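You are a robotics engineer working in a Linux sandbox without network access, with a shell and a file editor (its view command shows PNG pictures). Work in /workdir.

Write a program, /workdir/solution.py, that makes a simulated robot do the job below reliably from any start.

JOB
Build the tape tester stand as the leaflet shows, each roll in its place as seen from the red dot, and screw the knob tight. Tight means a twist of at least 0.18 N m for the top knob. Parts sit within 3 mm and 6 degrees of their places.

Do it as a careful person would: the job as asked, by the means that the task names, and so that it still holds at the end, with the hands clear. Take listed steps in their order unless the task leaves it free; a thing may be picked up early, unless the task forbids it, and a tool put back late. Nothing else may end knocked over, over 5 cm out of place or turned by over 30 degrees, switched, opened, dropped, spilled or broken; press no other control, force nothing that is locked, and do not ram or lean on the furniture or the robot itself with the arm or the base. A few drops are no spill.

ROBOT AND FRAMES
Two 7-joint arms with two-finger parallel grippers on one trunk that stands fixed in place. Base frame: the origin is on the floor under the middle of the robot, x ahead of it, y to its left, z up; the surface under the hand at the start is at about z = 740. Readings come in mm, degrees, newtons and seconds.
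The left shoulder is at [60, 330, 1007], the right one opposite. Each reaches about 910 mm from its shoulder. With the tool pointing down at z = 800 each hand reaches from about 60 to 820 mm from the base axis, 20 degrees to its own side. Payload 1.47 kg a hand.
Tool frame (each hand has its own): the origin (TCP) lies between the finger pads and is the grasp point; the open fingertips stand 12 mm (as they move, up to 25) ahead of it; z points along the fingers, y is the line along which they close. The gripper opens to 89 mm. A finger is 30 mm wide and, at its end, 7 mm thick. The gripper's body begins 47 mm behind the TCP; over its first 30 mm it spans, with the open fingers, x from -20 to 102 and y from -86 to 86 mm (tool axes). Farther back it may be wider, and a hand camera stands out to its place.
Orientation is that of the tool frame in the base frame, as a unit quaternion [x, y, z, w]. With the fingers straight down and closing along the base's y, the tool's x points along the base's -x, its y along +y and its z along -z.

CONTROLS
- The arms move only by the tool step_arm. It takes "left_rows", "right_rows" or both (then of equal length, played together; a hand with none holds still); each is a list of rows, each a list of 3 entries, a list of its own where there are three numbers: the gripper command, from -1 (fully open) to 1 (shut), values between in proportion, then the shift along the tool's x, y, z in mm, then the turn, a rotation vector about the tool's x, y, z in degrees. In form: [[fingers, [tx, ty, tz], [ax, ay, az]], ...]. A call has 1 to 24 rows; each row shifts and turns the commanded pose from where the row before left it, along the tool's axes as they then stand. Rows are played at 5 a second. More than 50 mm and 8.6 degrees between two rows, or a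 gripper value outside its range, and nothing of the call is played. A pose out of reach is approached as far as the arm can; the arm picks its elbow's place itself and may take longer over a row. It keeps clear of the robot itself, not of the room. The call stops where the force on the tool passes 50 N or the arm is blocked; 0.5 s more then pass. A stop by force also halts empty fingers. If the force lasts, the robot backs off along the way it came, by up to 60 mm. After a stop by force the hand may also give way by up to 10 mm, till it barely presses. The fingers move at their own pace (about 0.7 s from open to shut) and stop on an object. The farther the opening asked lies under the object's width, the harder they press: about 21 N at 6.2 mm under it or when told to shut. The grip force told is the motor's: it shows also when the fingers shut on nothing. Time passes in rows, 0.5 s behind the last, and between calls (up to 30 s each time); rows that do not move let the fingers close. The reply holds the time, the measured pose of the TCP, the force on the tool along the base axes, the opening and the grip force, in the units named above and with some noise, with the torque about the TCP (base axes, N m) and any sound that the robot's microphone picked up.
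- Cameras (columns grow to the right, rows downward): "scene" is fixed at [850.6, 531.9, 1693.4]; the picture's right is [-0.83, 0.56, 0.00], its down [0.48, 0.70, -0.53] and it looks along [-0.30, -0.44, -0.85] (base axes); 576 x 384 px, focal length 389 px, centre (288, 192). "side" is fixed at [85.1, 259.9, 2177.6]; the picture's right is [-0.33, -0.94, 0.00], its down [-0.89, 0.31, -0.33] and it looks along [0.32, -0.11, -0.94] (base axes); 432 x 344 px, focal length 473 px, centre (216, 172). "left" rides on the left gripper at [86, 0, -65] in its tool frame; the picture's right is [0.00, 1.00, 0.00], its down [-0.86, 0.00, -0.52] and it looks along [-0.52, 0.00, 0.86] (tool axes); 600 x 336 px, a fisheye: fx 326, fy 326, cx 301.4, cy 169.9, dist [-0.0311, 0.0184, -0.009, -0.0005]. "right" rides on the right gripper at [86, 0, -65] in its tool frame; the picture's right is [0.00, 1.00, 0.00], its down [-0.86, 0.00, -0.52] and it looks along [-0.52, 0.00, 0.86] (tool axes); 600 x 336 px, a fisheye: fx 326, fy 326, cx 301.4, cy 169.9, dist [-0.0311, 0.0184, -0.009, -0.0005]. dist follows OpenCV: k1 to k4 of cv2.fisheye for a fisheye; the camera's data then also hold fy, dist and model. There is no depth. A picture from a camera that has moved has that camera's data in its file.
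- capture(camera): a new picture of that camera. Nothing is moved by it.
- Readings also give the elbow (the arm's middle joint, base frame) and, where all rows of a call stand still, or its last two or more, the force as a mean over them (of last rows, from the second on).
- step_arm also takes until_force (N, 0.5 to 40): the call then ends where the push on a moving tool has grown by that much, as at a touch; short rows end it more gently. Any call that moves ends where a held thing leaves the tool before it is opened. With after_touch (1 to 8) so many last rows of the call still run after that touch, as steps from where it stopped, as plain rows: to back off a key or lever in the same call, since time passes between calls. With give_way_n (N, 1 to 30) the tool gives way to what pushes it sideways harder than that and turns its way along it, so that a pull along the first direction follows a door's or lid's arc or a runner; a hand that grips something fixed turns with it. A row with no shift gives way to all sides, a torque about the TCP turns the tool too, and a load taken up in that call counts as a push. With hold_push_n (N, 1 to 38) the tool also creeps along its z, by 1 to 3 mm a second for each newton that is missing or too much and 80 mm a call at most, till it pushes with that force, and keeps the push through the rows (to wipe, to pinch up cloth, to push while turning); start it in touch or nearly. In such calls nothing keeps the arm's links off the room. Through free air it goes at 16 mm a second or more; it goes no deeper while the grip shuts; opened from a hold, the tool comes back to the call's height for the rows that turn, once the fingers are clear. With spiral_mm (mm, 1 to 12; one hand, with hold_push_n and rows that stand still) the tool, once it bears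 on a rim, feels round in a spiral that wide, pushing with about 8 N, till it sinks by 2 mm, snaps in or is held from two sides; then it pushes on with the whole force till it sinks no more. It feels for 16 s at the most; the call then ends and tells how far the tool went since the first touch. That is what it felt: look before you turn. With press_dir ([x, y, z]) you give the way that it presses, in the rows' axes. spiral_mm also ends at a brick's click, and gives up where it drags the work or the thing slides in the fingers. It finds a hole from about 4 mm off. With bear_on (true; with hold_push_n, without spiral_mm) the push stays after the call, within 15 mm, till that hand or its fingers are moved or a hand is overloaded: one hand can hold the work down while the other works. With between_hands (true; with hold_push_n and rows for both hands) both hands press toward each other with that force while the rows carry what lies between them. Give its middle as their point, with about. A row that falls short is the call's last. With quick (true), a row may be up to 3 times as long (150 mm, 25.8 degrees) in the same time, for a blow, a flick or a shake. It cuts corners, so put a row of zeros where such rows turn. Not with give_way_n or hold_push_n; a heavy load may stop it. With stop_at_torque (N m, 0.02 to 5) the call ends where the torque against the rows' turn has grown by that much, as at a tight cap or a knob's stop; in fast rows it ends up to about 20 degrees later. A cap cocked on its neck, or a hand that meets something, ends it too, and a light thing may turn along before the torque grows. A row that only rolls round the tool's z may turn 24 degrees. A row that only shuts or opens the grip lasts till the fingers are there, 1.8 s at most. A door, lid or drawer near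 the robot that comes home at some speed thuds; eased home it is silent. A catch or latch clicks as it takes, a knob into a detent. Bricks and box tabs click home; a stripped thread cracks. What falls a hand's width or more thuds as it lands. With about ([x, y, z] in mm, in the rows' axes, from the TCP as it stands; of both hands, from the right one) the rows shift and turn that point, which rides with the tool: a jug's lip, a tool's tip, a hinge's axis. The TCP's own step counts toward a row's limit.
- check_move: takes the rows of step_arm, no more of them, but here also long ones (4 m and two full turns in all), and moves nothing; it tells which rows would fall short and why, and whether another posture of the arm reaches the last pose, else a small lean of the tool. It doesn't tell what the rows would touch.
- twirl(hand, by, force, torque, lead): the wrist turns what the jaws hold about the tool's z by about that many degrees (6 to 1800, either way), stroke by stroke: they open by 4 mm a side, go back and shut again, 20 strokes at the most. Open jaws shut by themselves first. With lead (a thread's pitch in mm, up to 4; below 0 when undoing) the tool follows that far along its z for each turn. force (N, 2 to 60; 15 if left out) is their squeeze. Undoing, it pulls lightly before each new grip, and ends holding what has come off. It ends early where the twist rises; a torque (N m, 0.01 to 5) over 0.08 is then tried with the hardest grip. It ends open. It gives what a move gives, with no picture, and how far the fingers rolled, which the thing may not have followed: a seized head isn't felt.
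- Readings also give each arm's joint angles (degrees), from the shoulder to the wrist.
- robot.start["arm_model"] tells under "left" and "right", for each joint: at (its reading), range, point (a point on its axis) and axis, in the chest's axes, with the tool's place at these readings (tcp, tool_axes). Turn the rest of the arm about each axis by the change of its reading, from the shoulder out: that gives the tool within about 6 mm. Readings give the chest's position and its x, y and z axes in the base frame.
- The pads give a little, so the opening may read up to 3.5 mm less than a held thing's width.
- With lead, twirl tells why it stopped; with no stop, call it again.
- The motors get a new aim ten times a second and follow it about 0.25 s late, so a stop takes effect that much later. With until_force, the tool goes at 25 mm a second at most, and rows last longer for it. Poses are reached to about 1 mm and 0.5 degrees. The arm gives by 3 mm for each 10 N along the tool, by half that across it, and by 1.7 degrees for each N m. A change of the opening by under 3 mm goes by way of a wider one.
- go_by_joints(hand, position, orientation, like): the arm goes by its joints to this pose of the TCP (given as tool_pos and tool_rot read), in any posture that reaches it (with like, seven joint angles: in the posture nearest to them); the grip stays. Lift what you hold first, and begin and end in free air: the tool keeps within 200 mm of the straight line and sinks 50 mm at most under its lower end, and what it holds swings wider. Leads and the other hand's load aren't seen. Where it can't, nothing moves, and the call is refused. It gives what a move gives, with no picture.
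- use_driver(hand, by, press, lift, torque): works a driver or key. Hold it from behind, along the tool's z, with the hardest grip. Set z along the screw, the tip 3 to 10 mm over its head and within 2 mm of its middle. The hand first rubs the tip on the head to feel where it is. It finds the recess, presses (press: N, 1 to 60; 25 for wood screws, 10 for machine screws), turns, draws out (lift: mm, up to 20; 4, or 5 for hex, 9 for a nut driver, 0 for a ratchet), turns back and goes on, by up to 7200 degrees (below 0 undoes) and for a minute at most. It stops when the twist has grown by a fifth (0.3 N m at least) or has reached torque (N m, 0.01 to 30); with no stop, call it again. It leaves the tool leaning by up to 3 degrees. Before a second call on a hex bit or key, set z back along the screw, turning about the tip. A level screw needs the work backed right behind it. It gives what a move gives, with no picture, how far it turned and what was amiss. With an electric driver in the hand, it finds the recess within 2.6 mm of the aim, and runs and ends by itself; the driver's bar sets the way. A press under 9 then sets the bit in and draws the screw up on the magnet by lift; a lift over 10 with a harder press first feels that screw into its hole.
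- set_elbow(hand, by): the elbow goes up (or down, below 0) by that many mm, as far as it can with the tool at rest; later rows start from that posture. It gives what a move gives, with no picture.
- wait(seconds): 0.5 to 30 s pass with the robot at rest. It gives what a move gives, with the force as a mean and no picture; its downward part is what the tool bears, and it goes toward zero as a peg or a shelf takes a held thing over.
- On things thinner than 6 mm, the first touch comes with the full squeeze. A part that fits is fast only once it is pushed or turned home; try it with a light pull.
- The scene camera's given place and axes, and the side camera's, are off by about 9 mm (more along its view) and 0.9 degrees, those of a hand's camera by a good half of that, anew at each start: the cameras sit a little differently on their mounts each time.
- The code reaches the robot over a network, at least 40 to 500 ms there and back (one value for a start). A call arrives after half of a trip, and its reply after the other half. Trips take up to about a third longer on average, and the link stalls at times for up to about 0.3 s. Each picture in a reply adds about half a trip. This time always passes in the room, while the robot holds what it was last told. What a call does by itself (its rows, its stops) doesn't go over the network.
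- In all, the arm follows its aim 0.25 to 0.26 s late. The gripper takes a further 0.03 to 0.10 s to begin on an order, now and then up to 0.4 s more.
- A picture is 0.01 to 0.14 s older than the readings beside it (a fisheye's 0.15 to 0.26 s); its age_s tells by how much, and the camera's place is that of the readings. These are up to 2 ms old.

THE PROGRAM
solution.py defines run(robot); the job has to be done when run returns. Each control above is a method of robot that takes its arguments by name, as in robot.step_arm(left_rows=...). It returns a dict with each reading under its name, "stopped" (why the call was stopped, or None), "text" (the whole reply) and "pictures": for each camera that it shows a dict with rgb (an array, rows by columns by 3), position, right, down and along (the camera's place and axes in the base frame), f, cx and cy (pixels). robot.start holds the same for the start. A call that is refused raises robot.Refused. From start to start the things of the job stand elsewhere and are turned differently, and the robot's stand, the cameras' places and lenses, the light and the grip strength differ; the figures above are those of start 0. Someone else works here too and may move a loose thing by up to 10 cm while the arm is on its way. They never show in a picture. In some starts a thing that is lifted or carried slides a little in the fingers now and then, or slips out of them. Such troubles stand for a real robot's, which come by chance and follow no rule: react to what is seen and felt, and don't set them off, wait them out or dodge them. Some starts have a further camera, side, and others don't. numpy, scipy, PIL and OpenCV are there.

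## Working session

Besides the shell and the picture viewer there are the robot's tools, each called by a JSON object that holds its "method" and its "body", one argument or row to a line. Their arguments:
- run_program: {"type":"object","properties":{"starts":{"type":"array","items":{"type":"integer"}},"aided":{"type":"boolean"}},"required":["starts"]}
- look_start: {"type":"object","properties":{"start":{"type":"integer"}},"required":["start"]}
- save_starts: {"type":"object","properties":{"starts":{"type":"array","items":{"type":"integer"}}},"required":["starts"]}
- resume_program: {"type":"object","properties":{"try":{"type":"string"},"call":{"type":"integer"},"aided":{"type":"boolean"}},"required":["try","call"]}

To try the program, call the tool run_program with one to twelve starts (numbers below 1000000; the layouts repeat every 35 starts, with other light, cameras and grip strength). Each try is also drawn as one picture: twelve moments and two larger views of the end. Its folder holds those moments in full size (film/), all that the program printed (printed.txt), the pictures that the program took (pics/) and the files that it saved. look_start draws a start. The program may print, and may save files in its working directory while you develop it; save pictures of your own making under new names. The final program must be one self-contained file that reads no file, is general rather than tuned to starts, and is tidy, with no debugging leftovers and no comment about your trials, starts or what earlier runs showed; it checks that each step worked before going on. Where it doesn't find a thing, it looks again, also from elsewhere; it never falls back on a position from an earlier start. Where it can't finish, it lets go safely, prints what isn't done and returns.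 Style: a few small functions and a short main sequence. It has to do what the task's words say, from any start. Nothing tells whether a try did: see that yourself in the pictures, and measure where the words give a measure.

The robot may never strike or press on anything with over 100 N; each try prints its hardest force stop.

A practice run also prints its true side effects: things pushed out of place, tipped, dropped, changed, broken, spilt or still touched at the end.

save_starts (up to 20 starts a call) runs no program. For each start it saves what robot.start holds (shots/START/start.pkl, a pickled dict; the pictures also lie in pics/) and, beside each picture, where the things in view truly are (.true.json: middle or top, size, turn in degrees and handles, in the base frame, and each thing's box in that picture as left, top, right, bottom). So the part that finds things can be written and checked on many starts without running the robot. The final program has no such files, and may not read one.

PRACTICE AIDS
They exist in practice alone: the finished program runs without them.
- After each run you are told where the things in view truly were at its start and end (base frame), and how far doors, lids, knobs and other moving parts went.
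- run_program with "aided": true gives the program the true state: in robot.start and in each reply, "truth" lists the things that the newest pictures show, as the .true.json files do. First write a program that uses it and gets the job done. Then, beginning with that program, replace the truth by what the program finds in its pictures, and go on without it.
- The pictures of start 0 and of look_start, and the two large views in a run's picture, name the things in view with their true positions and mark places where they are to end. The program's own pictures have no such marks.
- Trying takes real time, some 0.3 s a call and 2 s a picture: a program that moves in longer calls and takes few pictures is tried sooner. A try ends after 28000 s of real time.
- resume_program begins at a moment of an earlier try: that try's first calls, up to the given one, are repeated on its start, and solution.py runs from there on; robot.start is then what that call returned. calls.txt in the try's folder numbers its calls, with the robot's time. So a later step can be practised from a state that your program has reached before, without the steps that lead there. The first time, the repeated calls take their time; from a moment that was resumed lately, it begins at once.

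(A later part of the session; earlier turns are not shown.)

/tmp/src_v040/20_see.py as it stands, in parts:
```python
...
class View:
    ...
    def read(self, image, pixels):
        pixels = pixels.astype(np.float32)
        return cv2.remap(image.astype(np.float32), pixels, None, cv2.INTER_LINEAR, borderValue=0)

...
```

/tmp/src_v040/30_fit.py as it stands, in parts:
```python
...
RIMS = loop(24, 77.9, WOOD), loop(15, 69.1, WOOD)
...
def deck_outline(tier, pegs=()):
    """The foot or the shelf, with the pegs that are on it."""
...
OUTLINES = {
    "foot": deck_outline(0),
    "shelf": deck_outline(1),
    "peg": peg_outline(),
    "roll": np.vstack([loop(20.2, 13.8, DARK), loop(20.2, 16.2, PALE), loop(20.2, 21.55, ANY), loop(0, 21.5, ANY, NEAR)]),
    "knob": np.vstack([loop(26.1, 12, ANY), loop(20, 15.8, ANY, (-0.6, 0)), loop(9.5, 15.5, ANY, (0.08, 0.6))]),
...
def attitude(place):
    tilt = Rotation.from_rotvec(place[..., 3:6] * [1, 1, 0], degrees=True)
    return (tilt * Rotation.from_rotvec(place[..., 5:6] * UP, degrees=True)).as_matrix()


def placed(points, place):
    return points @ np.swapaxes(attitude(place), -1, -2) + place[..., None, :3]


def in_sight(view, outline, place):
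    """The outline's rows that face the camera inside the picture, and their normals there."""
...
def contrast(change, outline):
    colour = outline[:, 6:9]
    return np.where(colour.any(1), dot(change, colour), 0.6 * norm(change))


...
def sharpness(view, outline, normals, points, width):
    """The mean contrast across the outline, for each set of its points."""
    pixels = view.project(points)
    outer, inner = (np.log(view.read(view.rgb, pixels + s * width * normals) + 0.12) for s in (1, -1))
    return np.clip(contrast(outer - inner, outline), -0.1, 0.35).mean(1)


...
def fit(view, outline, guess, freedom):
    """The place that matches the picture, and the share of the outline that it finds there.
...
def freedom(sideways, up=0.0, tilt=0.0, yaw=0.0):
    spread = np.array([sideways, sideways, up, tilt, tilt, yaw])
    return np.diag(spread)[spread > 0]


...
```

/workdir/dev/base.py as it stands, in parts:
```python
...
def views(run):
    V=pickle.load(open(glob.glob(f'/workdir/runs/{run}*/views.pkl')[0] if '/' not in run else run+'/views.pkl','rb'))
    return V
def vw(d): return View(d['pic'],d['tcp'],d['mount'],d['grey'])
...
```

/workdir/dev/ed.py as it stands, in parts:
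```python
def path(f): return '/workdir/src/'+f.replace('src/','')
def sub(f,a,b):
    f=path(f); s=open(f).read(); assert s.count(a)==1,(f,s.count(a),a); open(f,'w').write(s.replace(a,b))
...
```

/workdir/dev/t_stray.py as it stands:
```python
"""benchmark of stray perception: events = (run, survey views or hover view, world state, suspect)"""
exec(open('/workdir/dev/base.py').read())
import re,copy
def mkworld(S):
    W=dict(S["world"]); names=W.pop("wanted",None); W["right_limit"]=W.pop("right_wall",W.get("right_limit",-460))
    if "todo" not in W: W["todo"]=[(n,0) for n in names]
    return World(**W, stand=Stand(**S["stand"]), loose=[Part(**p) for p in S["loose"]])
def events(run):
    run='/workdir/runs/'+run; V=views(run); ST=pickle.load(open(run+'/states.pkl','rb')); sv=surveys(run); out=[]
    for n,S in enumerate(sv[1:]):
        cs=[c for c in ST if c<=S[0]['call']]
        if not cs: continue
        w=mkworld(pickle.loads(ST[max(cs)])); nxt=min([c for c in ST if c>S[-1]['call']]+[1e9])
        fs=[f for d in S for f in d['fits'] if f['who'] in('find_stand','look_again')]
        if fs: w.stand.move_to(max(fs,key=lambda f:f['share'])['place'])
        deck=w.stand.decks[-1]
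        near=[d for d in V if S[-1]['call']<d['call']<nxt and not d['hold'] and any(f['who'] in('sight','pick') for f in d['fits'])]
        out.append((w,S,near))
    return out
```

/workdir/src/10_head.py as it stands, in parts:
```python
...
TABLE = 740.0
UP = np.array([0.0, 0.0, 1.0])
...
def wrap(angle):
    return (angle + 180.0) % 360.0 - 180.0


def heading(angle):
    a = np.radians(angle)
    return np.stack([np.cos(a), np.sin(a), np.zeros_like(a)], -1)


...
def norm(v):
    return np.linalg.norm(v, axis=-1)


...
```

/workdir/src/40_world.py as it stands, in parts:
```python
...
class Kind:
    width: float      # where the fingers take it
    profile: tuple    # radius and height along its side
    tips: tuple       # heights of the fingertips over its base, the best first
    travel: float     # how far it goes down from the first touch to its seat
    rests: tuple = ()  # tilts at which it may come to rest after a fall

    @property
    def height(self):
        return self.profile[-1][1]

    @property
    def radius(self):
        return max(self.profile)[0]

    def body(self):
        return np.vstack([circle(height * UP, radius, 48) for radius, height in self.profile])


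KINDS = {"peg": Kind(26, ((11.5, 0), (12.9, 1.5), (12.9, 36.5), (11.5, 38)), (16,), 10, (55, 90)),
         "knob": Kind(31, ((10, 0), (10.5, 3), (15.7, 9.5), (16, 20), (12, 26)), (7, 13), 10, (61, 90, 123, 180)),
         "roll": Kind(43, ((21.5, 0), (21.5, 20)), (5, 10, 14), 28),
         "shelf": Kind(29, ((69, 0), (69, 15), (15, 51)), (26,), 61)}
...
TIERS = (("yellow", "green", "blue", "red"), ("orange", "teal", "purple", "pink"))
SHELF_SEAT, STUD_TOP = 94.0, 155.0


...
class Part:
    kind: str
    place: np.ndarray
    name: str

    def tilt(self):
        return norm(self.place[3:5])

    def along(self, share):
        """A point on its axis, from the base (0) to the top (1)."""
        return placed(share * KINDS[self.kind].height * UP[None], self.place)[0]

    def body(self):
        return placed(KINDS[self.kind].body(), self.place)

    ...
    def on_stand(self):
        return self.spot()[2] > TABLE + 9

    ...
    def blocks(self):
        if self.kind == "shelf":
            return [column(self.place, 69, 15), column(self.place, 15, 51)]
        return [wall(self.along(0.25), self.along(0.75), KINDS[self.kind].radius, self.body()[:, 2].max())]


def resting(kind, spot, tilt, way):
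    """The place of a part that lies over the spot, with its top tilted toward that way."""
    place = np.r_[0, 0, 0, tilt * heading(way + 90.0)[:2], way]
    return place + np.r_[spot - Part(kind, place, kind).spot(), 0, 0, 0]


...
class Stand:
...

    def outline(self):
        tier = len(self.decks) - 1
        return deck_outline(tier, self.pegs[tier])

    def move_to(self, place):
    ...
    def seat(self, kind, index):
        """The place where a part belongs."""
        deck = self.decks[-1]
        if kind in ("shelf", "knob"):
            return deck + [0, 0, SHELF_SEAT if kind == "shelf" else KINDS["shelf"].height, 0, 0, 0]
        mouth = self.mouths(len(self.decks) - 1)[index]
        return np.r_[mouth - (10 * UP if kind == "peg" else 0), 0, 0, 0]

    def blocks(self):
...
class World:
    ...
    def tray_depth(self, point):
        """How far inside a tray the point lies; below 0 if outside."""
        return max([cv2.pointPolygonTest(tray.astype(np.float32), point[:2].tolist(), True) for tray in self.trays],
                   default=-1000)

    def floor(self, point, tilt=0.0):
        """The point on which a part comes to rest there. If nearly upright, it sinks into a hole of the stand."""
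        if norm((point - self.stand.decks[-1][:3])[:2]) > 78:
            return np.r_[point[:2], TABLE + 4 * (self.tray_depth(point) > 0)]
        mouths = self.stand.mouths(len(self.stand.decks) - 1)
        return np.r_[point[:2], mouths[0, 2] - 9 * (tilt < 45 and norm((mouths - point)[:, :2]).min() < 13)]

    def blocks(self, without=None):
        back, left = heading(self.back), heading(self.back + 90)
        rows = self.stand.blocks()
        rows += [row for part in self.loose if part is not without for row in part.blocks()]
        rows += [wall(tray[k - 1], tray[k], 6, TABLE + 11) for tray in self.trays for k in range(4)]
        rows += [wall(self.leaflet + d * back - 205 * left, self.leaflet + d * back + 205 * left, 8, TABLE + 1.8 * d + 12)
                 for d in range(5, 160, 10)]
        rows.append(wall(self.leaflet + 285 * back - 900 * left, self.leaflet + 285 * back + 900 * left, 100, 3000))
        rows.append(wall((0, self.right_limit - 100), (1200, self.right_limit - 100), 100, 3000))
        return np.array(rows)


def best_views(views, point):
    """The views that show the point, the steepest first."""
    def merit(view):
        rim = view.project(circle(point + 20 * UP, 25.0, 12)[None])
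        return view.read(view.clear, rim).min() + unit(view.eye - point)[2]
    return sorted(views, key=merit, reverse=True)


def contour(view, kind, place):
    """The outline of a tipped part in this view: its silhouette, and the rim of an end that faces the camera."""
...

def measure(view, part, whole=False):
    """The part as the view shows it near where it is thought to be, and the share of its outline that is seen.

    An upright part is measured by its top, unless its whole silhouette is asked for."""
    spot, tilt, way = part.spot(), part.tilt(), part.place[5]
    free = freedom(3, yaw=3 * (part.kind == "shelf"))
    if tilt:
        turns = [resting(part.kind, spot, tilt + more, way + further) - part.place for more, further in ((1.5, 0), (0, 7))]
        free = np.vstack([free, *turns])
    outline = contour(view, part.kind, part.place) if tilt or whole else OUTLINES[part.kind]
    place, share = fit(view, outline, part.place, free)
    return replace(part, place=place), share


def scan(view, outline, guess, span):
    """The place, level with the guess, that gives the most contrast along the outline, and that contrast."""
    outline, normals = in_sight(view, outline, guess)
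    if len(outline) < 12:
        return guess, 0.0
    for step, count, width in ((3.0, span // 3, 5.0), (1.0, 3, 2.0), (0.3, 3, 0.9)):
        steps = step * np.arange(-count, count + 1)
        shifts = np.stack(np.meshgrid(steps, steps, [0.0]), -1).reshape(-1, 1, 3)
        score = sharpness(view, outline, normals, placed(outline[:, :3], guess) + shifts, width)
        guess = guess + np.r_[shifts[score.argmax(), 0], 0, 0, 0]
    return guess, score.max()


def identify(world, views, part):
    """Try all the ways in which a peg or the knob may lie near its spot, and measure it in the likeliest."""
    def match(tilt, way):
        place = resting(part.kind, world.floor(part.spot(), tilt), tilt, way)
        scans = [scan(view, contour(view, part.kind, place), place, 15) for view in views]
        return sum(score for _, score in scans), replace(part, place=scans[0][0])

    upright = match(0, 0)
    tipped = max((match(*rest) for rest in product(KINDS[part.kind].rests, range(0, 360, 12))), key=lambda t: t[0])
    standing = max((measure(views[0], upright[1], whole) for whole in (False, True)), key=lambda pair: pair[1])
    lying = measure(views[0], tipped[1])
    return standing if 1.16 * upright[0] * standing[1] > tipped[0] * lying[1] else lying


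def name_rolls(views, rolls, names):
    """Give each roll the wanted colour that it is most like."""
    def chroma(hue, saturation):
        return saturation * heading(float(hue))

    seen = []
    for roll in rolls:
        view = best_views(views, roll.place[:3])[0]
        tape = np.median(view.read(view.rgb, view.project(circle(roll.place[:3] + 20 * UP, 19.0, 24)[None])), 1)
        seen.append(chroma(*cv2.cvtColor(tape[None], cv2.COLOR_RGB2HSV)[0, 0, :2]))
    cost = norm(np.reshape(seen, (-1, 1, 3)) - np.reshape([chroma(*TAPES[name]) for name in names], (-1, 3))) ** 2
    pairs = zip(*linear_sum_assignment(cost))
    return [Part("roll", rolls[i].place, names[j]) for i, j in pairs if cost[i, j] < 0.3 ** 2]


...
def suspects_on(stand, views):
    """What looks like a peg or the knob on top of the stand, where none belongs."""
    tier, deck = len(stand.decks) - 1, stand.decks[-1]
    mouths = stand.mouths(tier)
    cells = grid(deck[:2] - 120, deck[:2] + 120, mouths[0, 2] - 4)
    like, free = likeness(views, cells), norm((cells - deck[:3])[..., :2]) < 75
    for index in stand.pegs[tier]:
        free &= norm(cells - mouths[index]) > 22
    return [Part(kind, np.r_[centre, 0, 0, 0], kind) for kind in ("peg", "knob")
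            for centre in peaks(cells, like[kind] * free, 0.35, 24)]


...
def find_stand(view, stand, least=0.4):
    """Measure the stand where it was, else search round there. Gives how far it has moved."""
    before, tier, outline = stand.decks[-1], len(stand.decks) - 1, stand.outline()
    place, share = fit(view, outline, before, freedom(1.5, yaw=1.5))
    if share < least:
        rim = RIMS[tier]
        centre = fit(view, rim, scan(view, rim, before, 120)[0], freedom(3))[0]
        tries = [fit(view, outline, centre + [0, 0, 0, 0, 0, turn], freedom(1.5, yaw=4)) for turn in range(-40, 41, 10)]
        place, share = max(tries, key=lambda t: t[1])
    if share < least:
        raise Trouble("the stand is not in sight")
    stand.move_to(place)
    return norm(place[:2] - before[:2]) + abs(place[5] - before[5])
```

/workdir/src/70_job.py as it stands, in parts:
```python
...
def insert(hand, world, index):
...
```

```bash
cd /workdir && cp -r src /tmp/src_v041 && cat dev/ed.py && python - <<'E'
import sys; sys.path.insert(0,'/workdir/dev')
from ed import *
import re
def rep(f,a,b):
    s=open(f).read(); assert s.count(a)==1,(f,s.count(a),a); open(f,'w').write(s.replace(a,b))
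def between(f,a,b,new):
    s=open(f).read(); i=s.index(a); j=s.index(b,i); open(f,'w').write(s[:i]+new+s[j:])
W='src/40_world.py'
rep(W,"(16,), 10, (55, 90)),","(16,), 10, (90,)),")
rep(W,'''    place: np.ndarray
    name: str

''','''    place: np.ndarray
    name: str
    views: tuple = ()  # those in which it was found after a fall

''')
rep(W,'''    def outline(self):
        tier = len(self.decks) - 1
        return deck_outline(tier, self.pegs[tier])
''','''    @property
    def tier(self):
        return len(self.decks) - 1

    def outline(self):
        return deck_outline(self.tier, self.pegs[self.tier])
''')
rep(W,"mouth = self.mouths(len(self.decks) - 1)[index]","mouth = self.mouths(self.tier)[index]")
between(W,"    def floor(self, point, tilt=0.0):","    def blocks(self, without",'''    def floor(self, point):
        """The point on which a part comes to rest there."""
        if norm((point - self.stand.decks[-1][:3])[:2]) > 78:
            return np.r_[point[:2], TABLE + 4 * (self.tray_depth(point) > 0)]
        return np.r_[point[:2], self.stand.mouths(self.stand.tier)[0, 2]]

''')
between(W,"def measure(view, part","def name_rolls",'''def measure(view, part, whole=False):
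    """The part as the view shows it near where it is thought to be, and the share of its outline that is seen.

    An upright part is measured by its top, unless its whole silhouette is asked for."""
    spot, tilt, way = part.spot(), part.tilt(), part.place[5]
    free = freedom(3, up=1.0 * part.on_stand(), yaw=3 * (part.kind == "shelf"))
    if tilt:
        turns = [(0, 7)] + [(1.5, 0)] * (tilt > COCKED + 1)
        free = np.vstack([free] + [resting(part.kind, spot, tilt + more, way + further) - part.place for more, further in turns])
    outline = contour(view, part.kind, part.place) if tilt or whole else OUTLINES[part.kind]
    place, share = fit(view, outline, part.place, free)
    return replace(part, place=place), share


def scan(views, outlines, guess, span):
    """The place, level with the guess, that gives the most contrast along its outline in each view, and that contrast."""
    shown = [(view, *in_sight(view, outline, guess)) for view, outline in zip(views, outlines)]
    for step, count, width in ((3.0, span // 3, 3.0), (1.0, 2, 1.5)):
        steps = step * np.arange(-count, count + 1)
        shifts = np.stack(np.meshgrid(steps, steps, [0.0]), -1).reshape(-1, 1, 3)
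        score = np.zeros(len(shifts))
        for view, outline, normals in shown:
            if len(outline) >= 12:
                pixels = width * view.picture["f"] / norm(view.eye - guess[:3])
                score += sharpness(view, outline, normals, placed(outline[:, :3], guess) + shifts, pixels) / len(views)
        guess = guess + np.r_[shifts[score.argmax(), 0], 0, 0, 0]
    return guess, score.max()


def rests(world, part):
    """The places in which a peg or the knob may lie near its spot, each with how far off it may be."""
    spot, ways = world.floor(part.spot()), np.arange(0.0, 360.0, 12.0)
    places = [(resting(part.kind, spot, *rest), 15) for rest in [(0, 0), *product(KINDS[part.kind].rests, ways)]]
    for mouth in world.stand.mouths(world.stand.tier):
        if part.kind == "peg" and norm(mouth - spot) < 28:
            places.append((resting("peg", mouth - 10 * UP, 0, 0), 0))
            places += [(resting("peg", mouth - 10 * UP + 7.2 * heading(way), COCKED, way), 0) for way in ways]
    return places


def identify(world, views, part):
    """Find how a peg or the knob lies, from all these views, and measure it in the first."""
    scans = [scan(views, [contour(view, part.kind, place)[:56] for view in views], place, span) for place, span in rests(world, part)]
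    (upright, fair), (tipped, good) = (max((s for s in scans if s[0][3:5].any() == tilted), key=lambda s: s[1]) for tilted in (False, True))
    standing = max((measure(views[0], replace(part, place=upright), whole) for whole in (False, True)), key=lambda pair: pair[1])
    lying = measure(views[0], replace(part, place=tipped))
    identify.last = fair, standing[1], good, lying[1], standing[0], lying[0]
    return standing if 1.16 * fair * standing[1] > good * lying[1] else lying


''')
rep(W,"SHELF_SEAT, STUD_TOP = 94.0, 155.0","SHELF_SEAT, STUD_TOP = 94.0, 155.0\nCOCKED = 45.0  # the tilt of a peg that has fallen with one end into a hole")
rep(W,'''    tier, deck = len(stand.decks) - 1, stand.decks[-1]
    mouths = stand.mouths(tier)
''','''    deck, mouths = stand.decks[-1], stand.mouths(stand.tier)
''')
rep(W,"    for index in stand.pegs[tier]:\n        free &=","    for index in stand.pegs[stand.tier]:\n        free &=")
rep(W,'''    before, tier, outline = stand.decks[-1], len(stand.decks) - 1, stand.outline()''','''    before, outline, rim = stand.decks[-1], stand.outline(), RIMS[stand.tier]''')
rep(W,'''        rim = RIMS[tier]
        centre = fit(view, rim, scan(view, rim, before, 120)[0], freedom(3))[0]''','''        centre = fit(view, rim, scan([view], [rim], before, 120)[0], freedom(3))[0]''')
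E
cat > /tmp/b6.py <<'E'
"""collect identify cases (label by hand-made truth or by logs) and print the raw numbers"""
exec(open('/workdir/dev/t_stray.py').read())
from multiprocessing import Pool
TRUTH={(0,1,6):('cock',166),(0,10,14):('cock',78),(1,4,10):('cock',84),(2,1,6):('cock',248),(3,0,3):('cock',94),(3,4,8):('cock',73),(3,9,17):('cock',187),(3,19,24):('cock',55),(3,25,27):('cock',52),(5,0,1):('flat',48),(5,2,2):('flat',94),(5,4,12):('cock',345),(7,0,8):('cock',42),(9,4,12):('cock',275),(9,1,1):('flat',12),(10,0,0):('flat',96),(6,2,3):('flat',60),(4,5,5):('cock',36)}
def cls(p): return 'up' if not p.tilt() else 'cock' if p.tilt()<50 else 'flat'
def err(p,T): 
    c=cls(p); return int(abs(wrap((p.place[5]-T[1])*(1+(c=='flat')))/(1+(c=='flat')))) if c==T[0] else 999
def job(s):
    L=[]
    for k,(w,S,near) in enumerate(events(f'041_start{s}')):
        T=[t for (a,b,c),t in TRUTH.items() if a==s and b<=k<=c]
        if w.wanted==['knob'] or (s==3 and k in(12,13,14,15,16,17,22,23,24)): continue
        vs=[vw(d) for d in S]
        for sp in [p for p in suspects_on(w.stand,vs) if p.kind=='peg']:
            b=best_views(vs,sp.spot())[:3]; p,q=identify(w,b,sp); a=identify.last
            real=bool(T) and a[2]>0.15 and a[2]>a[0]
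            L.append(('S',s,k,cls(p),err(a[5],T[0]) if real else -1,*np.round(a[:4],2).tolist()))
            if real:
                p=a[5]
                for d in near[:2]:
                    if norm(d['pose'][:2]-p.spot()[:2])>30: continue
                    v=vw(d); p1,q1=measure(v,p); p2,q2=identify(w,[v]+b,p); c=identify.last
                    L.append((' H',s,k,cls(p2),err(c[5],T[0]),*np.round(c[:4],2).tolist(),'direct',err(p1,T[0]),round(float(q1),2),'dz',round(p1.spot()[2]-p.spot()[2],1),'move',round(norm(p1.spot()-p.spot()),1)))
    return L
with Pool(2) as P: R=sum(P.map(job,[3,0,5,1,2,4,6,7,8,9,10,11],chunksize=1),[])
pickle.dump(R,open('/tmp/b6.pkl','wb'))
for r in R:
    if r[4]==-1 or r[4]>13 or r[3]=='up' or r[8]<0.45 or (r[0]==' H' and (r[10]>13 or r[11]<0.4)): print(*r)
print(len(R))
E
time python /tmp/b6.py
```

```text
def path(f): return '/workdir/src/'+f.replace('src/','')
def sub(f,a,b):
    f=path(f); s=open(f).read(); assert s.count(a)==1,(f,s.count(a),a); open(f,'w').write(s.replace(a,b))
def cut(f,a,b,new):
    """replace from the start of a up to the start of b (None: the end)"""
    f=path(f); s=open(f).read(); i=s.index(a); j=len(s) if b is None else s.index(b,i+1); open(f,'w').write(s[:i]+new+s[j:])multiprocessing.pool.RemoteTraceback: 
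"""
Traceback (most recent call last):
  File "/tmp/b6.py", line 15, in job
    b=best_views(vs,sp.spot())[:3]; p,q=identify(w,b,sp); a=identify.last
                                        ~~~~~~~~^^^^^^^^
  File "/workdir/src/40_world.py", line 240, in identify
    lying = measure(views[0], replace(part, place=tipped))
  File "/workdir/src/40_world.py", line 202, in measure
    turns = [(0, 7)] + [(1.5, 0)] * (tilt > COCKED + 1)
                       ~~~~~~~~~~~^~~~~~~~~~~~~~~~~~~~~
TypeError: can't multiply sequence by non-int of type 'numpy.bool'
"""

The above exception was the direct cause of the following exception:

Traceback (most recent call last):
  File "/tmp/b6.py", line 25, in <module>
    with Pool(2) as P: R=sum(P.map(job,[3,0,5,1,2,4,6,7,8,9,10,11],chunksize=1),[])
                             ~~~~~^^^^^^^^^^^^^^^^^^^^^^^^^^^^^^^^^^^^^^^^^^^^^
TypeError: can't multiply sequence by non-int of type 'numpy.bool'

real	0m9.241s
user	0m14.832s
sys	0m1.531s
```

```bash
cd /workdir && python - <<'E'
import sys; sys.path.insert(0,'/workdir/dev')
from ed import *
sub('40_world.py',"turns = [(0, 7)] + [(1.5, 0)] * (tilt > COCKED + 1)","turns = [(0, 7), (1.5, 0)] if tilt > COCKED + 5 else [(0, 7)]")
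E
time python /tmp/b6.py
```

```text
S 3 1 up -1 0.13 0.74 0.11 0.49
 H 3 2 cock 14 0.16 0.63 0.24 0.49 direct 2 0.49 dz 0.8 move 2.9
S 3 4 up -1 0.13 0.86 0.11 0.39
S 3 4 up -1 0.13 0.7 0.11 0.51
S 3 7 up -1 0.13 0.68 0.11 0.51
S 3 7 up -1 0.13 0.95 0.1 0.43
 H 3 8 cock 4 0.15 0.39 0.25 0.52 direct 18 0.46 dz 2.3 move 5.3
 H 3 8 cock 22 0.14 0.28 0.24 0.46 direct 24 0.48 dz 0.4 move 5.6
S 3 10 up -1 0.14 1.0 0.11 0.39
S 3 18 up -1 0.31 1.0 0.15 0.27
S 3 20 up -1 0.09 0.78 0.09 0.39
S 3 26 up -1 0.14 0.86 0.12 0.4
S 0 1 cock 30 0.12 0.33 0.22 0.49
S 0 2 flat 999 0.1 0.48 0.21 0.63
S 0 3 cock 62 0.12 0.48 0.23 0.41
 H 0 3 up 89 0.14 0.43 0.2 0.16 direct 33 0.27 dz -0.5 move 3.0
 H 0 3 up 81 0.15 0.55 0.2 0.21 direct 59 0.16 dz 0.5 move 2.5
S 0 4 cock 30 0.12 0.34 0.23 0.46
 H 0 4 cock 4 0.13 0.39 0.22 0.54 direct 15 0.39 dz 1.1 move 1.3
S 0 5 flat 999 0.11 0.41 0.21 0.6
S 0 6 cock 61 0.12 0.48 0.23 0.41
 H 0 6 up 75 0.15 0.4 0.2 0.18 direct 64 0.18 dz -0.2 move 1.8
 H 0 6 up 71 0.14 0.32 0.2 0.16 direct 48 0.23 dz -0.9 move 2.2
S 0 10 flat 999 0.16 0.61 0.23 0.78
 H 0 10 flat 999 0.18 0.37 0.23 0.59 direct 999 0.59 dz -1.2 move 4.3
 H 0 10 flat 999 0.17 0.43 0.23 0.7 direct 999 0.68 dz -2.3 move 4.1
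S 0 11 up -1 0.24 1.0 0.18 0.6
S 0 12 up -1 0.27 0.96 0.19 0.5
S 0 13 flat 999 0.16 0.46 0.23 0.79
 H 0 13 flat 999 0.17 0.38 0.24 0.57 direct 999 0.57 dz -1.8 move 4.2
 H 0 13 flat 999 0.17 0.34 0.23 0.35 direct 999 0.28 dz 2.0 move 7.5
 H 5 1 cock 999 0.17 0.27 0.25 0.51 direct 0 0.75 dz -2.2 move 2.3
 H 5 1 cock 999 0.17 0.25 0.25 0.46 direct 1 0.62 dz -0.6 move 1.9
S 5 1 up -1 0.11 0.63 0.11 0.43
 H 5 2 flat 8 0.15 0.38 0.23 0.63 direct 15 0.43 dz 0.1 move 2.1
S 5 6 cock 24 0.1 0.56 0.22 0.46
S 1 1 up -1 0.1 0.81 0.1 0.43
S 1 1 up -1 0.11 0.63 0.1 0.37
S 1 3 up -1 0.32 1.0 0.19 0.25
S 1 5 up -1 0.28 1.0 0.19 0.43
S 1 6 up -1 0.25 1.0 0.18 0.63
S 1 7 up -1 0.27 1.0 0.18 0.56
S 2 1 cock 16 0.11 0.44 0.19 0.37
 H 2 1 cock 3 0.12 0.4 0.21 0.69 direct 999 0.84 dz 2.2 move 6.1
S 2 4 up 18 0.11 0.56 0.2 0.3
 H 2 4 cock 2 0.13 0.43 0.21 0.69 direct 999 0.85 dz 2.4 move 5.9
 H 2 4 cock 0 0.13 0.4 0.22 0.72 direct 999 0.82 dz -0.1 move 5.4
S 4 0 cock -1 0.14 0.57 0.24 0.69
S 4 4 cock -1 0.1 0.46 0.27 0.69
S 4 8 up -1 0.09 0.59 0.09 0.4
S 4 8 up -1 0.1 0.46 0.12 0.4
S 4 11 up -1 0.1 0.63 0.1 0.42
S 4 11 up -1 0.1 0.4 0.12 0.37
S 4 14 up -1 0.09 0.63 0.09 0.42
S 4 14 up -1 0.1 0.42 0.12 0.39
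S 6 0 cock -1 0.13 0.59 0.28 0.81
S 6 1 cock -1 0.13 0.61 0.28 0.59
 H 6 3 cock 999 0.15 0.32 0.25 0.5 direct 0 0.68 dz -2.4 move 3.1
S 8 1 up -1 0.2 1.0 0.17 0.8
S 8 2 flat -1 0.07 0.41 0.17 0.76
S 8 2 up -1 0.14 0.93 0.11 0.3
S 8 3 up -1 0.2 1.0 0.18 0.8
S 8 3 up -1 0.2 1.0 0.14 0.57
S 8 4 up -1 0.2 1.0 0.14 0.54
S 8 4 up -1 0.2 1.0 0.17 0.79
S 8 5 flat -1 0.07 0.33 0.17 0.78
S 8 5 up -1 0.14 0.93 0.11 0.36
S 8 6 up -1 0.2 0.96 0.15 0.57
S 8 6 up -1 0.2 0.96 0.18 0.71
S 8 7 up -1 0.2 1.0 0.17 0.75
S 8 7 up -1 0.2 1.0 0.14 0.52
S 8 8 flat -1 0.07 0.33 0.17 0.76
S 8 8 up -1 0.14 0.93 0.11 0.34
S 9 1 up -1 0.1 0.68 0.11 0.45
S 9 2 cock -1 0.09 0.58 0.14 0.57
S 9 7 up 12 0.14 0.69 0.18 0.54
S 9 8 cock 19 0.13 0.59 0.2 0.69
S 9 11 cock 20 0.13 0.62 0.21 0.74
S 9 12 cock 22 0.1 0.3 0.16 0.63
S 11 2 up -1 0.23 0.96 0.15 0.78
195
real	1m39.781s
user	3m3.458s
sys	0m1.099s
```

```bash
cd /workdir && cat > /tmp/b7.py <<'E'
exec(open('/tmp/b6.py').read().split('def job')[0])
VAR=[((-0.6,0.7,0.5),3),((-2,3.3,-1.3),3),((-1.5,2.3,-0.6),3),((-1.5,2.3,-0.6),4),((-1.0,1.5,-0.2),3),((-1.0,1.64,-0.64),3)]
def job(s):
    L=[]
    for k,(w,S,near) in enumerate(events(f'041_start{s}')):
        T=[t for (a,b,c),t in TRUTH.items() if a==s and b<=k<=c]
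        if w.wanted==['knob'] or (s==3 and k in(12,13,14,15,16,17,22,23,24)) or (s in (0,2,5,7,8,9) and k in (4,5,6) and (s,k)!=(5,6) and s not in (5,9)): continue
        vs=[vw(d) for d in S]
        for sp in [p for p in suspects_on(w.stand,vs) if p.kind=='peg']:
            row=[]
            for col,n in VAR:
                b=best_views(vs,sp.spot())[:n]
                def co(v,pl):
                    o=contour(v,'peg',pl)[:56]; o[:,6:9]=col; return o
                R=[(pl,span) for pl,span in rests(w,sp) if not(span and pl[5]>=180)]
                pl,sc=max((scan(b,[co(v,pl) for v in b],pl,span) for pl,span in R),key=lambda t:t[1]); p=Part('peg',pl,'peg')
                row.append((cls(p),round(float(sc),2),err(p,T[0]) if T else -1))
            real=row[0][1]>0.145
            L.append((s,k,'hole' if not real else 'seat' if row[0][0]=='up' else 'T' if T else 'other',row))
    return L
with Pool(2) as P: R=sum(P.map(job,[3,0,5,1,2,4,6,7,8,9,10,11],chunksize=1),[])
for i,v in enumerate(VAR):
    print(v,'wrong',[(s,k,r[i][2]) for s,k,t,r in R if t=='T' and r[i][2]>13])
    print('     holes',sorted(r[i][1] for s,k,t,r in R if t=='hole')[-5:],'real',sorted(r[i][1] for s,k,t,r in R if t!='hole')[:6],'seat wrong',[(s,k) for s,k,t,r in R if t=='seat' and r[i][0]!='up'],'other',[(s,k,r[i][0]) for s,k,t,r in R if t=='other'])
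E
time python /tmp/b7.py
```

```text
((-0.6, 0.7, 0.5), 3) wrong [(0, 1, 22), (0, 2, 14), (0, 3, 70), (0, 10, 999), (0, 13, 999), (5, 6, 33), (5, 9, 33)]
     holes [0.14, 0.14, 0.14, 0.14, 0.14] real [0.16, 0.16, 0.16, 0.17, 0.17, 0.18] seat wrong [] other [(4, 0, 'cock'), (4, 4, 'cock'), (6, 0, 'cock'), (6, 1, 'cock'), (8, 2, 'flat'), (8, 8, 'flat')]
((-2, 3.3, -1.3), 3) wrong [(3, 1, 22), (3, 2, 999), (3, 6, 999), (3, 9, 999), (3, 10, 999), (3, 11, 999), (0, 1, 999), (0, 2, 999), (0, 11, 999), (0, 12, 999), (5, 0, 999), (5, 2, 14), (5, 4, 15), (5, 5, 15), (5, 7, 15), (5, 8, 15), (5, 11, 15), (1, 4, 999), (1, 5, 999), (1, 7, 999), (1, 8, 999), (1, 10, 999), (6, 2, 999), (7, 0, 18), (7, 2, 18), (7, 3, 18), (9, 6, 999), (9, 8, 23), (9, 9, 999), (9, 10, 23), (9, 11, 23)]
     holes [0.05, 0.05, 0.06, 0.06, 0.06] real [0.05, 0.06, 0.06, 0.07, 0.07, 0.07] seat wrong [(8, 1), (8, 3), (8, 3), (8, 7), (8, 7)] other [(4, 0, 'flat'), (4, 4, 'cock'), (6, 0, 'flat'), (6, 1, 'flat'), (8, 2, 'flat'), (8, 8, 'flat')]
((-1.5, 2.3, -0.6), 3) wrong [(0, 1, 34), (0, 2, 14), (0, 3, 58)]
     holes [0.07, 0.07, 0.08, 0.08, 0.08] real [0.1, 0.1, 0.11, 0.11, 0.11, 0.12] seat wrong [] other [(4, 0, 'cock'), (4, 4, 'cock'), (6, 0, 'cock'), (6, 1, 'cock'), (8, 2, 'flat'), (8, 8, 'flat')]
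((-1.5, 2.3, -0.6), 4) wrong [(3, 11, 17), (0, 2, 999), (0, 3, 58), (1, 5, 999), (2, 1, 999), (9, 11, 25)]
     holes [0.06, 0.06, 0.06, 0.06, 0.09] real [0.08, 0.08, 0.09, 0.09, 0.09, 0.1] seat wrong [] other [(4, 0, 'flat'), (4, 4, 'cock'), (6, 0, 'cock'), (6, 1, 'cock'), (8, 2, 'flat'), (8, 8, 'flat')]
((-1.0, 1.5, -0.2), 3) wrong [(0, 1, 34), (0, 2, 14), (0, 3, 70), (0, 10, 999), (0, 13, 999)]
     holes [0.08, 0.09, 0.09, 0.09, 0.1] real [0.1, 0.11, 0.12, 0.12, 0.13, 0.13] seat wrong [] other [(4, 0, 'cock'), (4, 4, 'cock'), (6, 0, 'cock'), (6, 1, 'cock'), (8, 2, 'flat'), (8, 8, 'flat')]
((-1.0, 1.64, -0.64), 3) wrong [(3, 1, 999), (3, 2, 999), (3, 3, 999), (3, 5, 999), (3, 6, 999), (3, 8, 999), (3, 9, 999), (3, 10, 999), (3, 11, 999), (0, 1, 999), (0, 2, 999), (0, 11, 999), (0, 12, 999), (5, 0, 999), (5, 2, 14), (5, 4, 15), (5, 5, 15), (5, 7, 15), (5, 8, 15), (5, 11, 15), (1, 4, 999), (1, 5, 999), (1, 7, 999), (1, 8, 999), (1, 10, 999), (6, 2, 999), (7, 0, 18), (7, 2, 18), (7, 3, 18), (9, 1, 84), (9, 6, 999), (9, 8, 23), (9, 9, 23), (9, 10, 23), (9, 11, 23)]
     holes [0.03, 0.04, 0.04, 0.04, 0.05] real [0.03, 0.03, 0.03, 0.03, 0.03, 0.03] seat wrong [(8, 1), (8, 3), (8, 3), (8, 7), (8, 7)] other [(4, 0, 'flat'), (4, 4, 'flat'), (6, 0, 'flat'), (6, 1, 'flat'), (8, 2, 'flat'), (8, 8, 'flat')]
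real	2m30.216s
user	4m38.049s
sys	0m1.164s
```

```bash
cd /workdir && python - <<'E'
s=open('/tmp/b7.py').read()
s=s.replace("VAR=[((-0.6,0.7,0.5),3),((-2,3.3,-1.3),3),((-1.5,2.3,-0.6),3),((-1.5,2.3,-0.6),4),((-1.0,1.5,-0.2),3),((-1.0,1.64,-0.64),3)]",'''VAR=[((-0.6,0.7,0.5),3),((-1.5,2.3,-0.6),3),((-1.0,1.5,-0.2),3),((-2,3,-0.6),3)]
import inspect
src=open('/workdir/src/40_world.py').read(); src=src[src.index('def contour'):src.index('def measure')]
src=src.replace("def contour(view, kind, place)","def contour2(view, kind, place, floor)").replace("    hull =","    body[:,2]+=np.maximum(floor-placed(body,place)[:,2]-0.01,0)/max(attitude(place)[2,2],0.1)\\n    hull =")
exec(src)''').replace("o=contour(v,'peg',pl)[:56]","o=contour2(v,'peg',pl,w.floor(sp.spot())[2])[:56]")
open('/tmp/b8.py','w').write(s)
E
time python /tmp/b8.py
```

```text
((-0.6, 0.7, 0.5), 3) wrong [(0, 1, 22), (0, 2, 14), (0, 3, 58), (0, 10, 999), (0, 13, 999), (5, 0, 999), (5, 1, 999)]
     holes [0.13, 0.13, 0.14, 0.14, 0.14] real [0.15, 0.15, 0.16, 0.16, 0.17, 0.17] seat wrong [] other [(4, 0, 'cock'), (4, 4, 'cock'), (6, 0, 'cock'), (6, 1, 'cock'), (8, 2, 'flat'), (8, 8, 'flat')]
((-1.5, 2.3, -0.6), 3) wrong [(0, 1, 34), (0, 2, 14), (0, 3, 58), (5, 1, 999), (9, 6, 23)]
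     holes [0.07, 0.07, 0.07, 0.07, 0.08] real [0.07, 0.07, 0.1, 0.1, 0.1, 0.1] seat wrong [] other [(4, 0, 'cock'), (4, 4, 'cock'), (6, 0, 'cock'), (6, 1, 'cock'), (8, 2, 'flat'), (8, 8, 'flat')]
((-1.0, 1.5, -0.2), 3) wrong [(0, 1, 34), (0, 2, 14), (0, 3, 58), (0, 10, 999), (5, 1, 999)]
     holes [0.08, 0.08, 0.08, 0.09, 0.1] real [0.09, 0.09, 0.1, 0.11, 0.12, 0.12] seat wrong [] other [(4, 0, 'cock'), (4, 4, 'cock'), (6, 0, 'cock'), (6, 1, 'cock'), (8, 2, 'flat'), (8, 8, 'flat')]
((-2, 3, -0.6), 3) wrong [(0, 1, 22), (0, 3, 58), (5, 1, 999)]
     holes [0.12, 0.12, 0.12, 0.12, 0.13] real [0.13, 0.13, 0.15, 0.15, 0.16, 0.16] seat wrong [] other [(4, 0, 'cock'), (4, 4, 'cock'), (6, 0, 'cock'), (6, 1, 'cock'), (8, 2, 'flat'), (8, 8, 'flat')]
real	2m0.191s
user	3m42.691s
sys	0m1.464s
```

```bash
cd /workdir && grep -H "TIPPED knob" runs/*/log.txt | cut -c6- | sed 's/log.txt:TIPPED knob//' | head -60; grep -c "LETGO knob" runs/041*/log.txt | grep -v ":0"; cat dev/x_flip.py dev/x_knob.py; ls runs/02[2-9]*/ | head -40
```

```text
024_start12/ [753.  58. 740.] 60 246 0.88
024_start12/ [753.  58. 740.] 62 245 0.85
025_start12/ [753.  58. 740.] 61 121 0.38
025_start12/ [753.  58. 740.] 61 245 0.84
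025_start12/ [753.  59. 740.] 63 244 0.37
025_start12/ [753.  59. 740.] 64 243 0.51
025_start12/ [753.  58. 740.] 63 244 0.34
025_start12/ [753.  59. 740.] 61 238 0.34
025_start12/ [753.  59. 740.] 63 245 0.45
026_start12/ [753.  59. 740.] 63 245 0.58
026_start12/ [754.  58. 740.] 58 246 0.89
026_start12/ [419.  18. 740.] 61 172 0.77
026_start12/ [420.  19. 740.] 61 171 0.82
027_start12/ [753.  58. 740.] 63 245 0.61
027_start12/ [753.  58. 740.] 62 245 0.82
027_start12/ [419.  18. 740.] 61 172 0.75
027_start12/ [420.  19. 740.] 61 172 0.87
027_start12/ [433.  24. 740.] 180 158 0.59
027_start12/ [434.  25. 740.] 181 77 0.85
027_start12/ [419.  18. 740.] 92 210 0.68
027_start12/ [420.  18. 740.] 96 210 0.88
028_start19/ [ 833. -133.  740.] 179 164 0.84
028_start19/ [913. 564. 739.] 92 183 0.41
028_start19/ [ 832. -133.  740.] 180 337 0.86
028_start19/ [ 419. -118.  740.] 93 191 0.57
028_start19/ [ 419. -118.  740.] 97 190 0.77
030_start42/ [361. -66. 738.] 176 145 0.64
030_start42/ [363. -67. 740.] 181 52 0.84
030_start42/ [ 418. -141.  740.] 93 160 0.83
030_start42/ [ 419. -141.  740.] 91 160 0.81
030_start42/ [ 418. -141.  740.] 92 159 0.84
030_start42/ [ 419. -141.  740.] 91 159 0.94
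030_start42/ [ 417. -141.  740.] 93 160 0.78
030_start42/ [ 419. -141.  740.] 90 160 0.88
032_start36/ [497.  75. 848.] 128 164 0.52
032_start36/ [498.  75. 848.] 128 163 0.48
032_start36/ [498.  75. 848.] 128 164 0.55
039_start64/ [615.  94. 740.] 91 198 0.74
039_start64/ [615.  94. 740.] 89 197 0.68
041_start1/ [701. 112. 740.] 183 8 0.69
041_start1/ [702. 110. 739.] 178 137 0.81
041_start1/ [421. -41. 740.] 185 345 0.65
041_start1/ [422. -40. 740.] 182 32 0.83
041_start1/ [420. -39. 740.] 93 181 0.67
041_start1/ [419. -39. 740.] 89 180 0.86
041_start10/ [948. 608. 740.] 124 271 0.32
041_start10/ [957. 607. 740.] 126 270 0.29
041_start10/ [941. 605. 740.] 91 265 0.15
041_start10/ [944. 608. 740.] 124 271 0.3
041_start10/ [943. 604. 740.] 90 73 0.11
041_start10/ [950. 611. 740.] 122 270 0.29
041_start10/ [958. 608. 740.] 123 270 0.32
041_start10/ [951. 607. 740.] 124 269 0.27
041_start10/ [957. 612. 740.] 123 271 0.27
041_start6/ [ 437. -111.  740.] 128 157 0.66
041_start6/ [ 436. -111.  740.] 128 161 0.86
041_start6/ [412. -27. 740.] 93 230 0.71
041_start6/ [412. -28. 740.] 89 230 0.88
runs/041_start0/log.txt:1
runs/041_start1/log.txt:1
runs/041_start10/log.txt:1
runs/041_start6/log.txt:1

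# dev: first turn the knob over, then let the program put it right
_gr = get_ready
def get_ready(hands, wanted, round_):
    w = _gr(hands, wanted, round_); look_again(hands, w, 0); return w
import inspect as _in
exec(_in.getsource(righting_plans).replace("def righting_plans", "def _wrong").replace("[min(tilt, 90)]", "[max(tilt - 180, -90)]"))
_right = righting_plans; _over = [False]
def righting_plans(world, part):
    _over[0] |= part.tilt() > 160
    return (_right if _over[0] else _wrong)(world, part)
def start_thread(hand, world): raise SystemExit

# dev: begin with a survey
_gr = get_ready
def get_ready(hands, wanted, round_):
    w = _gr(hands, wanted, round_); look_again(hands, w, 0); return w
runs/022_start20/:
calls.txt
film
film.png
log.txt
pics
printed.txt
solution.py
states.pkl
views.pkl

runs/023_start29/:
calls.txt
film
film.png
log.txt
pics
printed.txt
solution.py
states.pkl
views.pkl

runs/024_start12/:
calls.txt
film
film.png
log.txt
pics
printed.txt
solution.py
states.pkl
views.pkl

runs/025_start12/:
calls.txt
film
film.png
log.txt
pics
printed.txt
```

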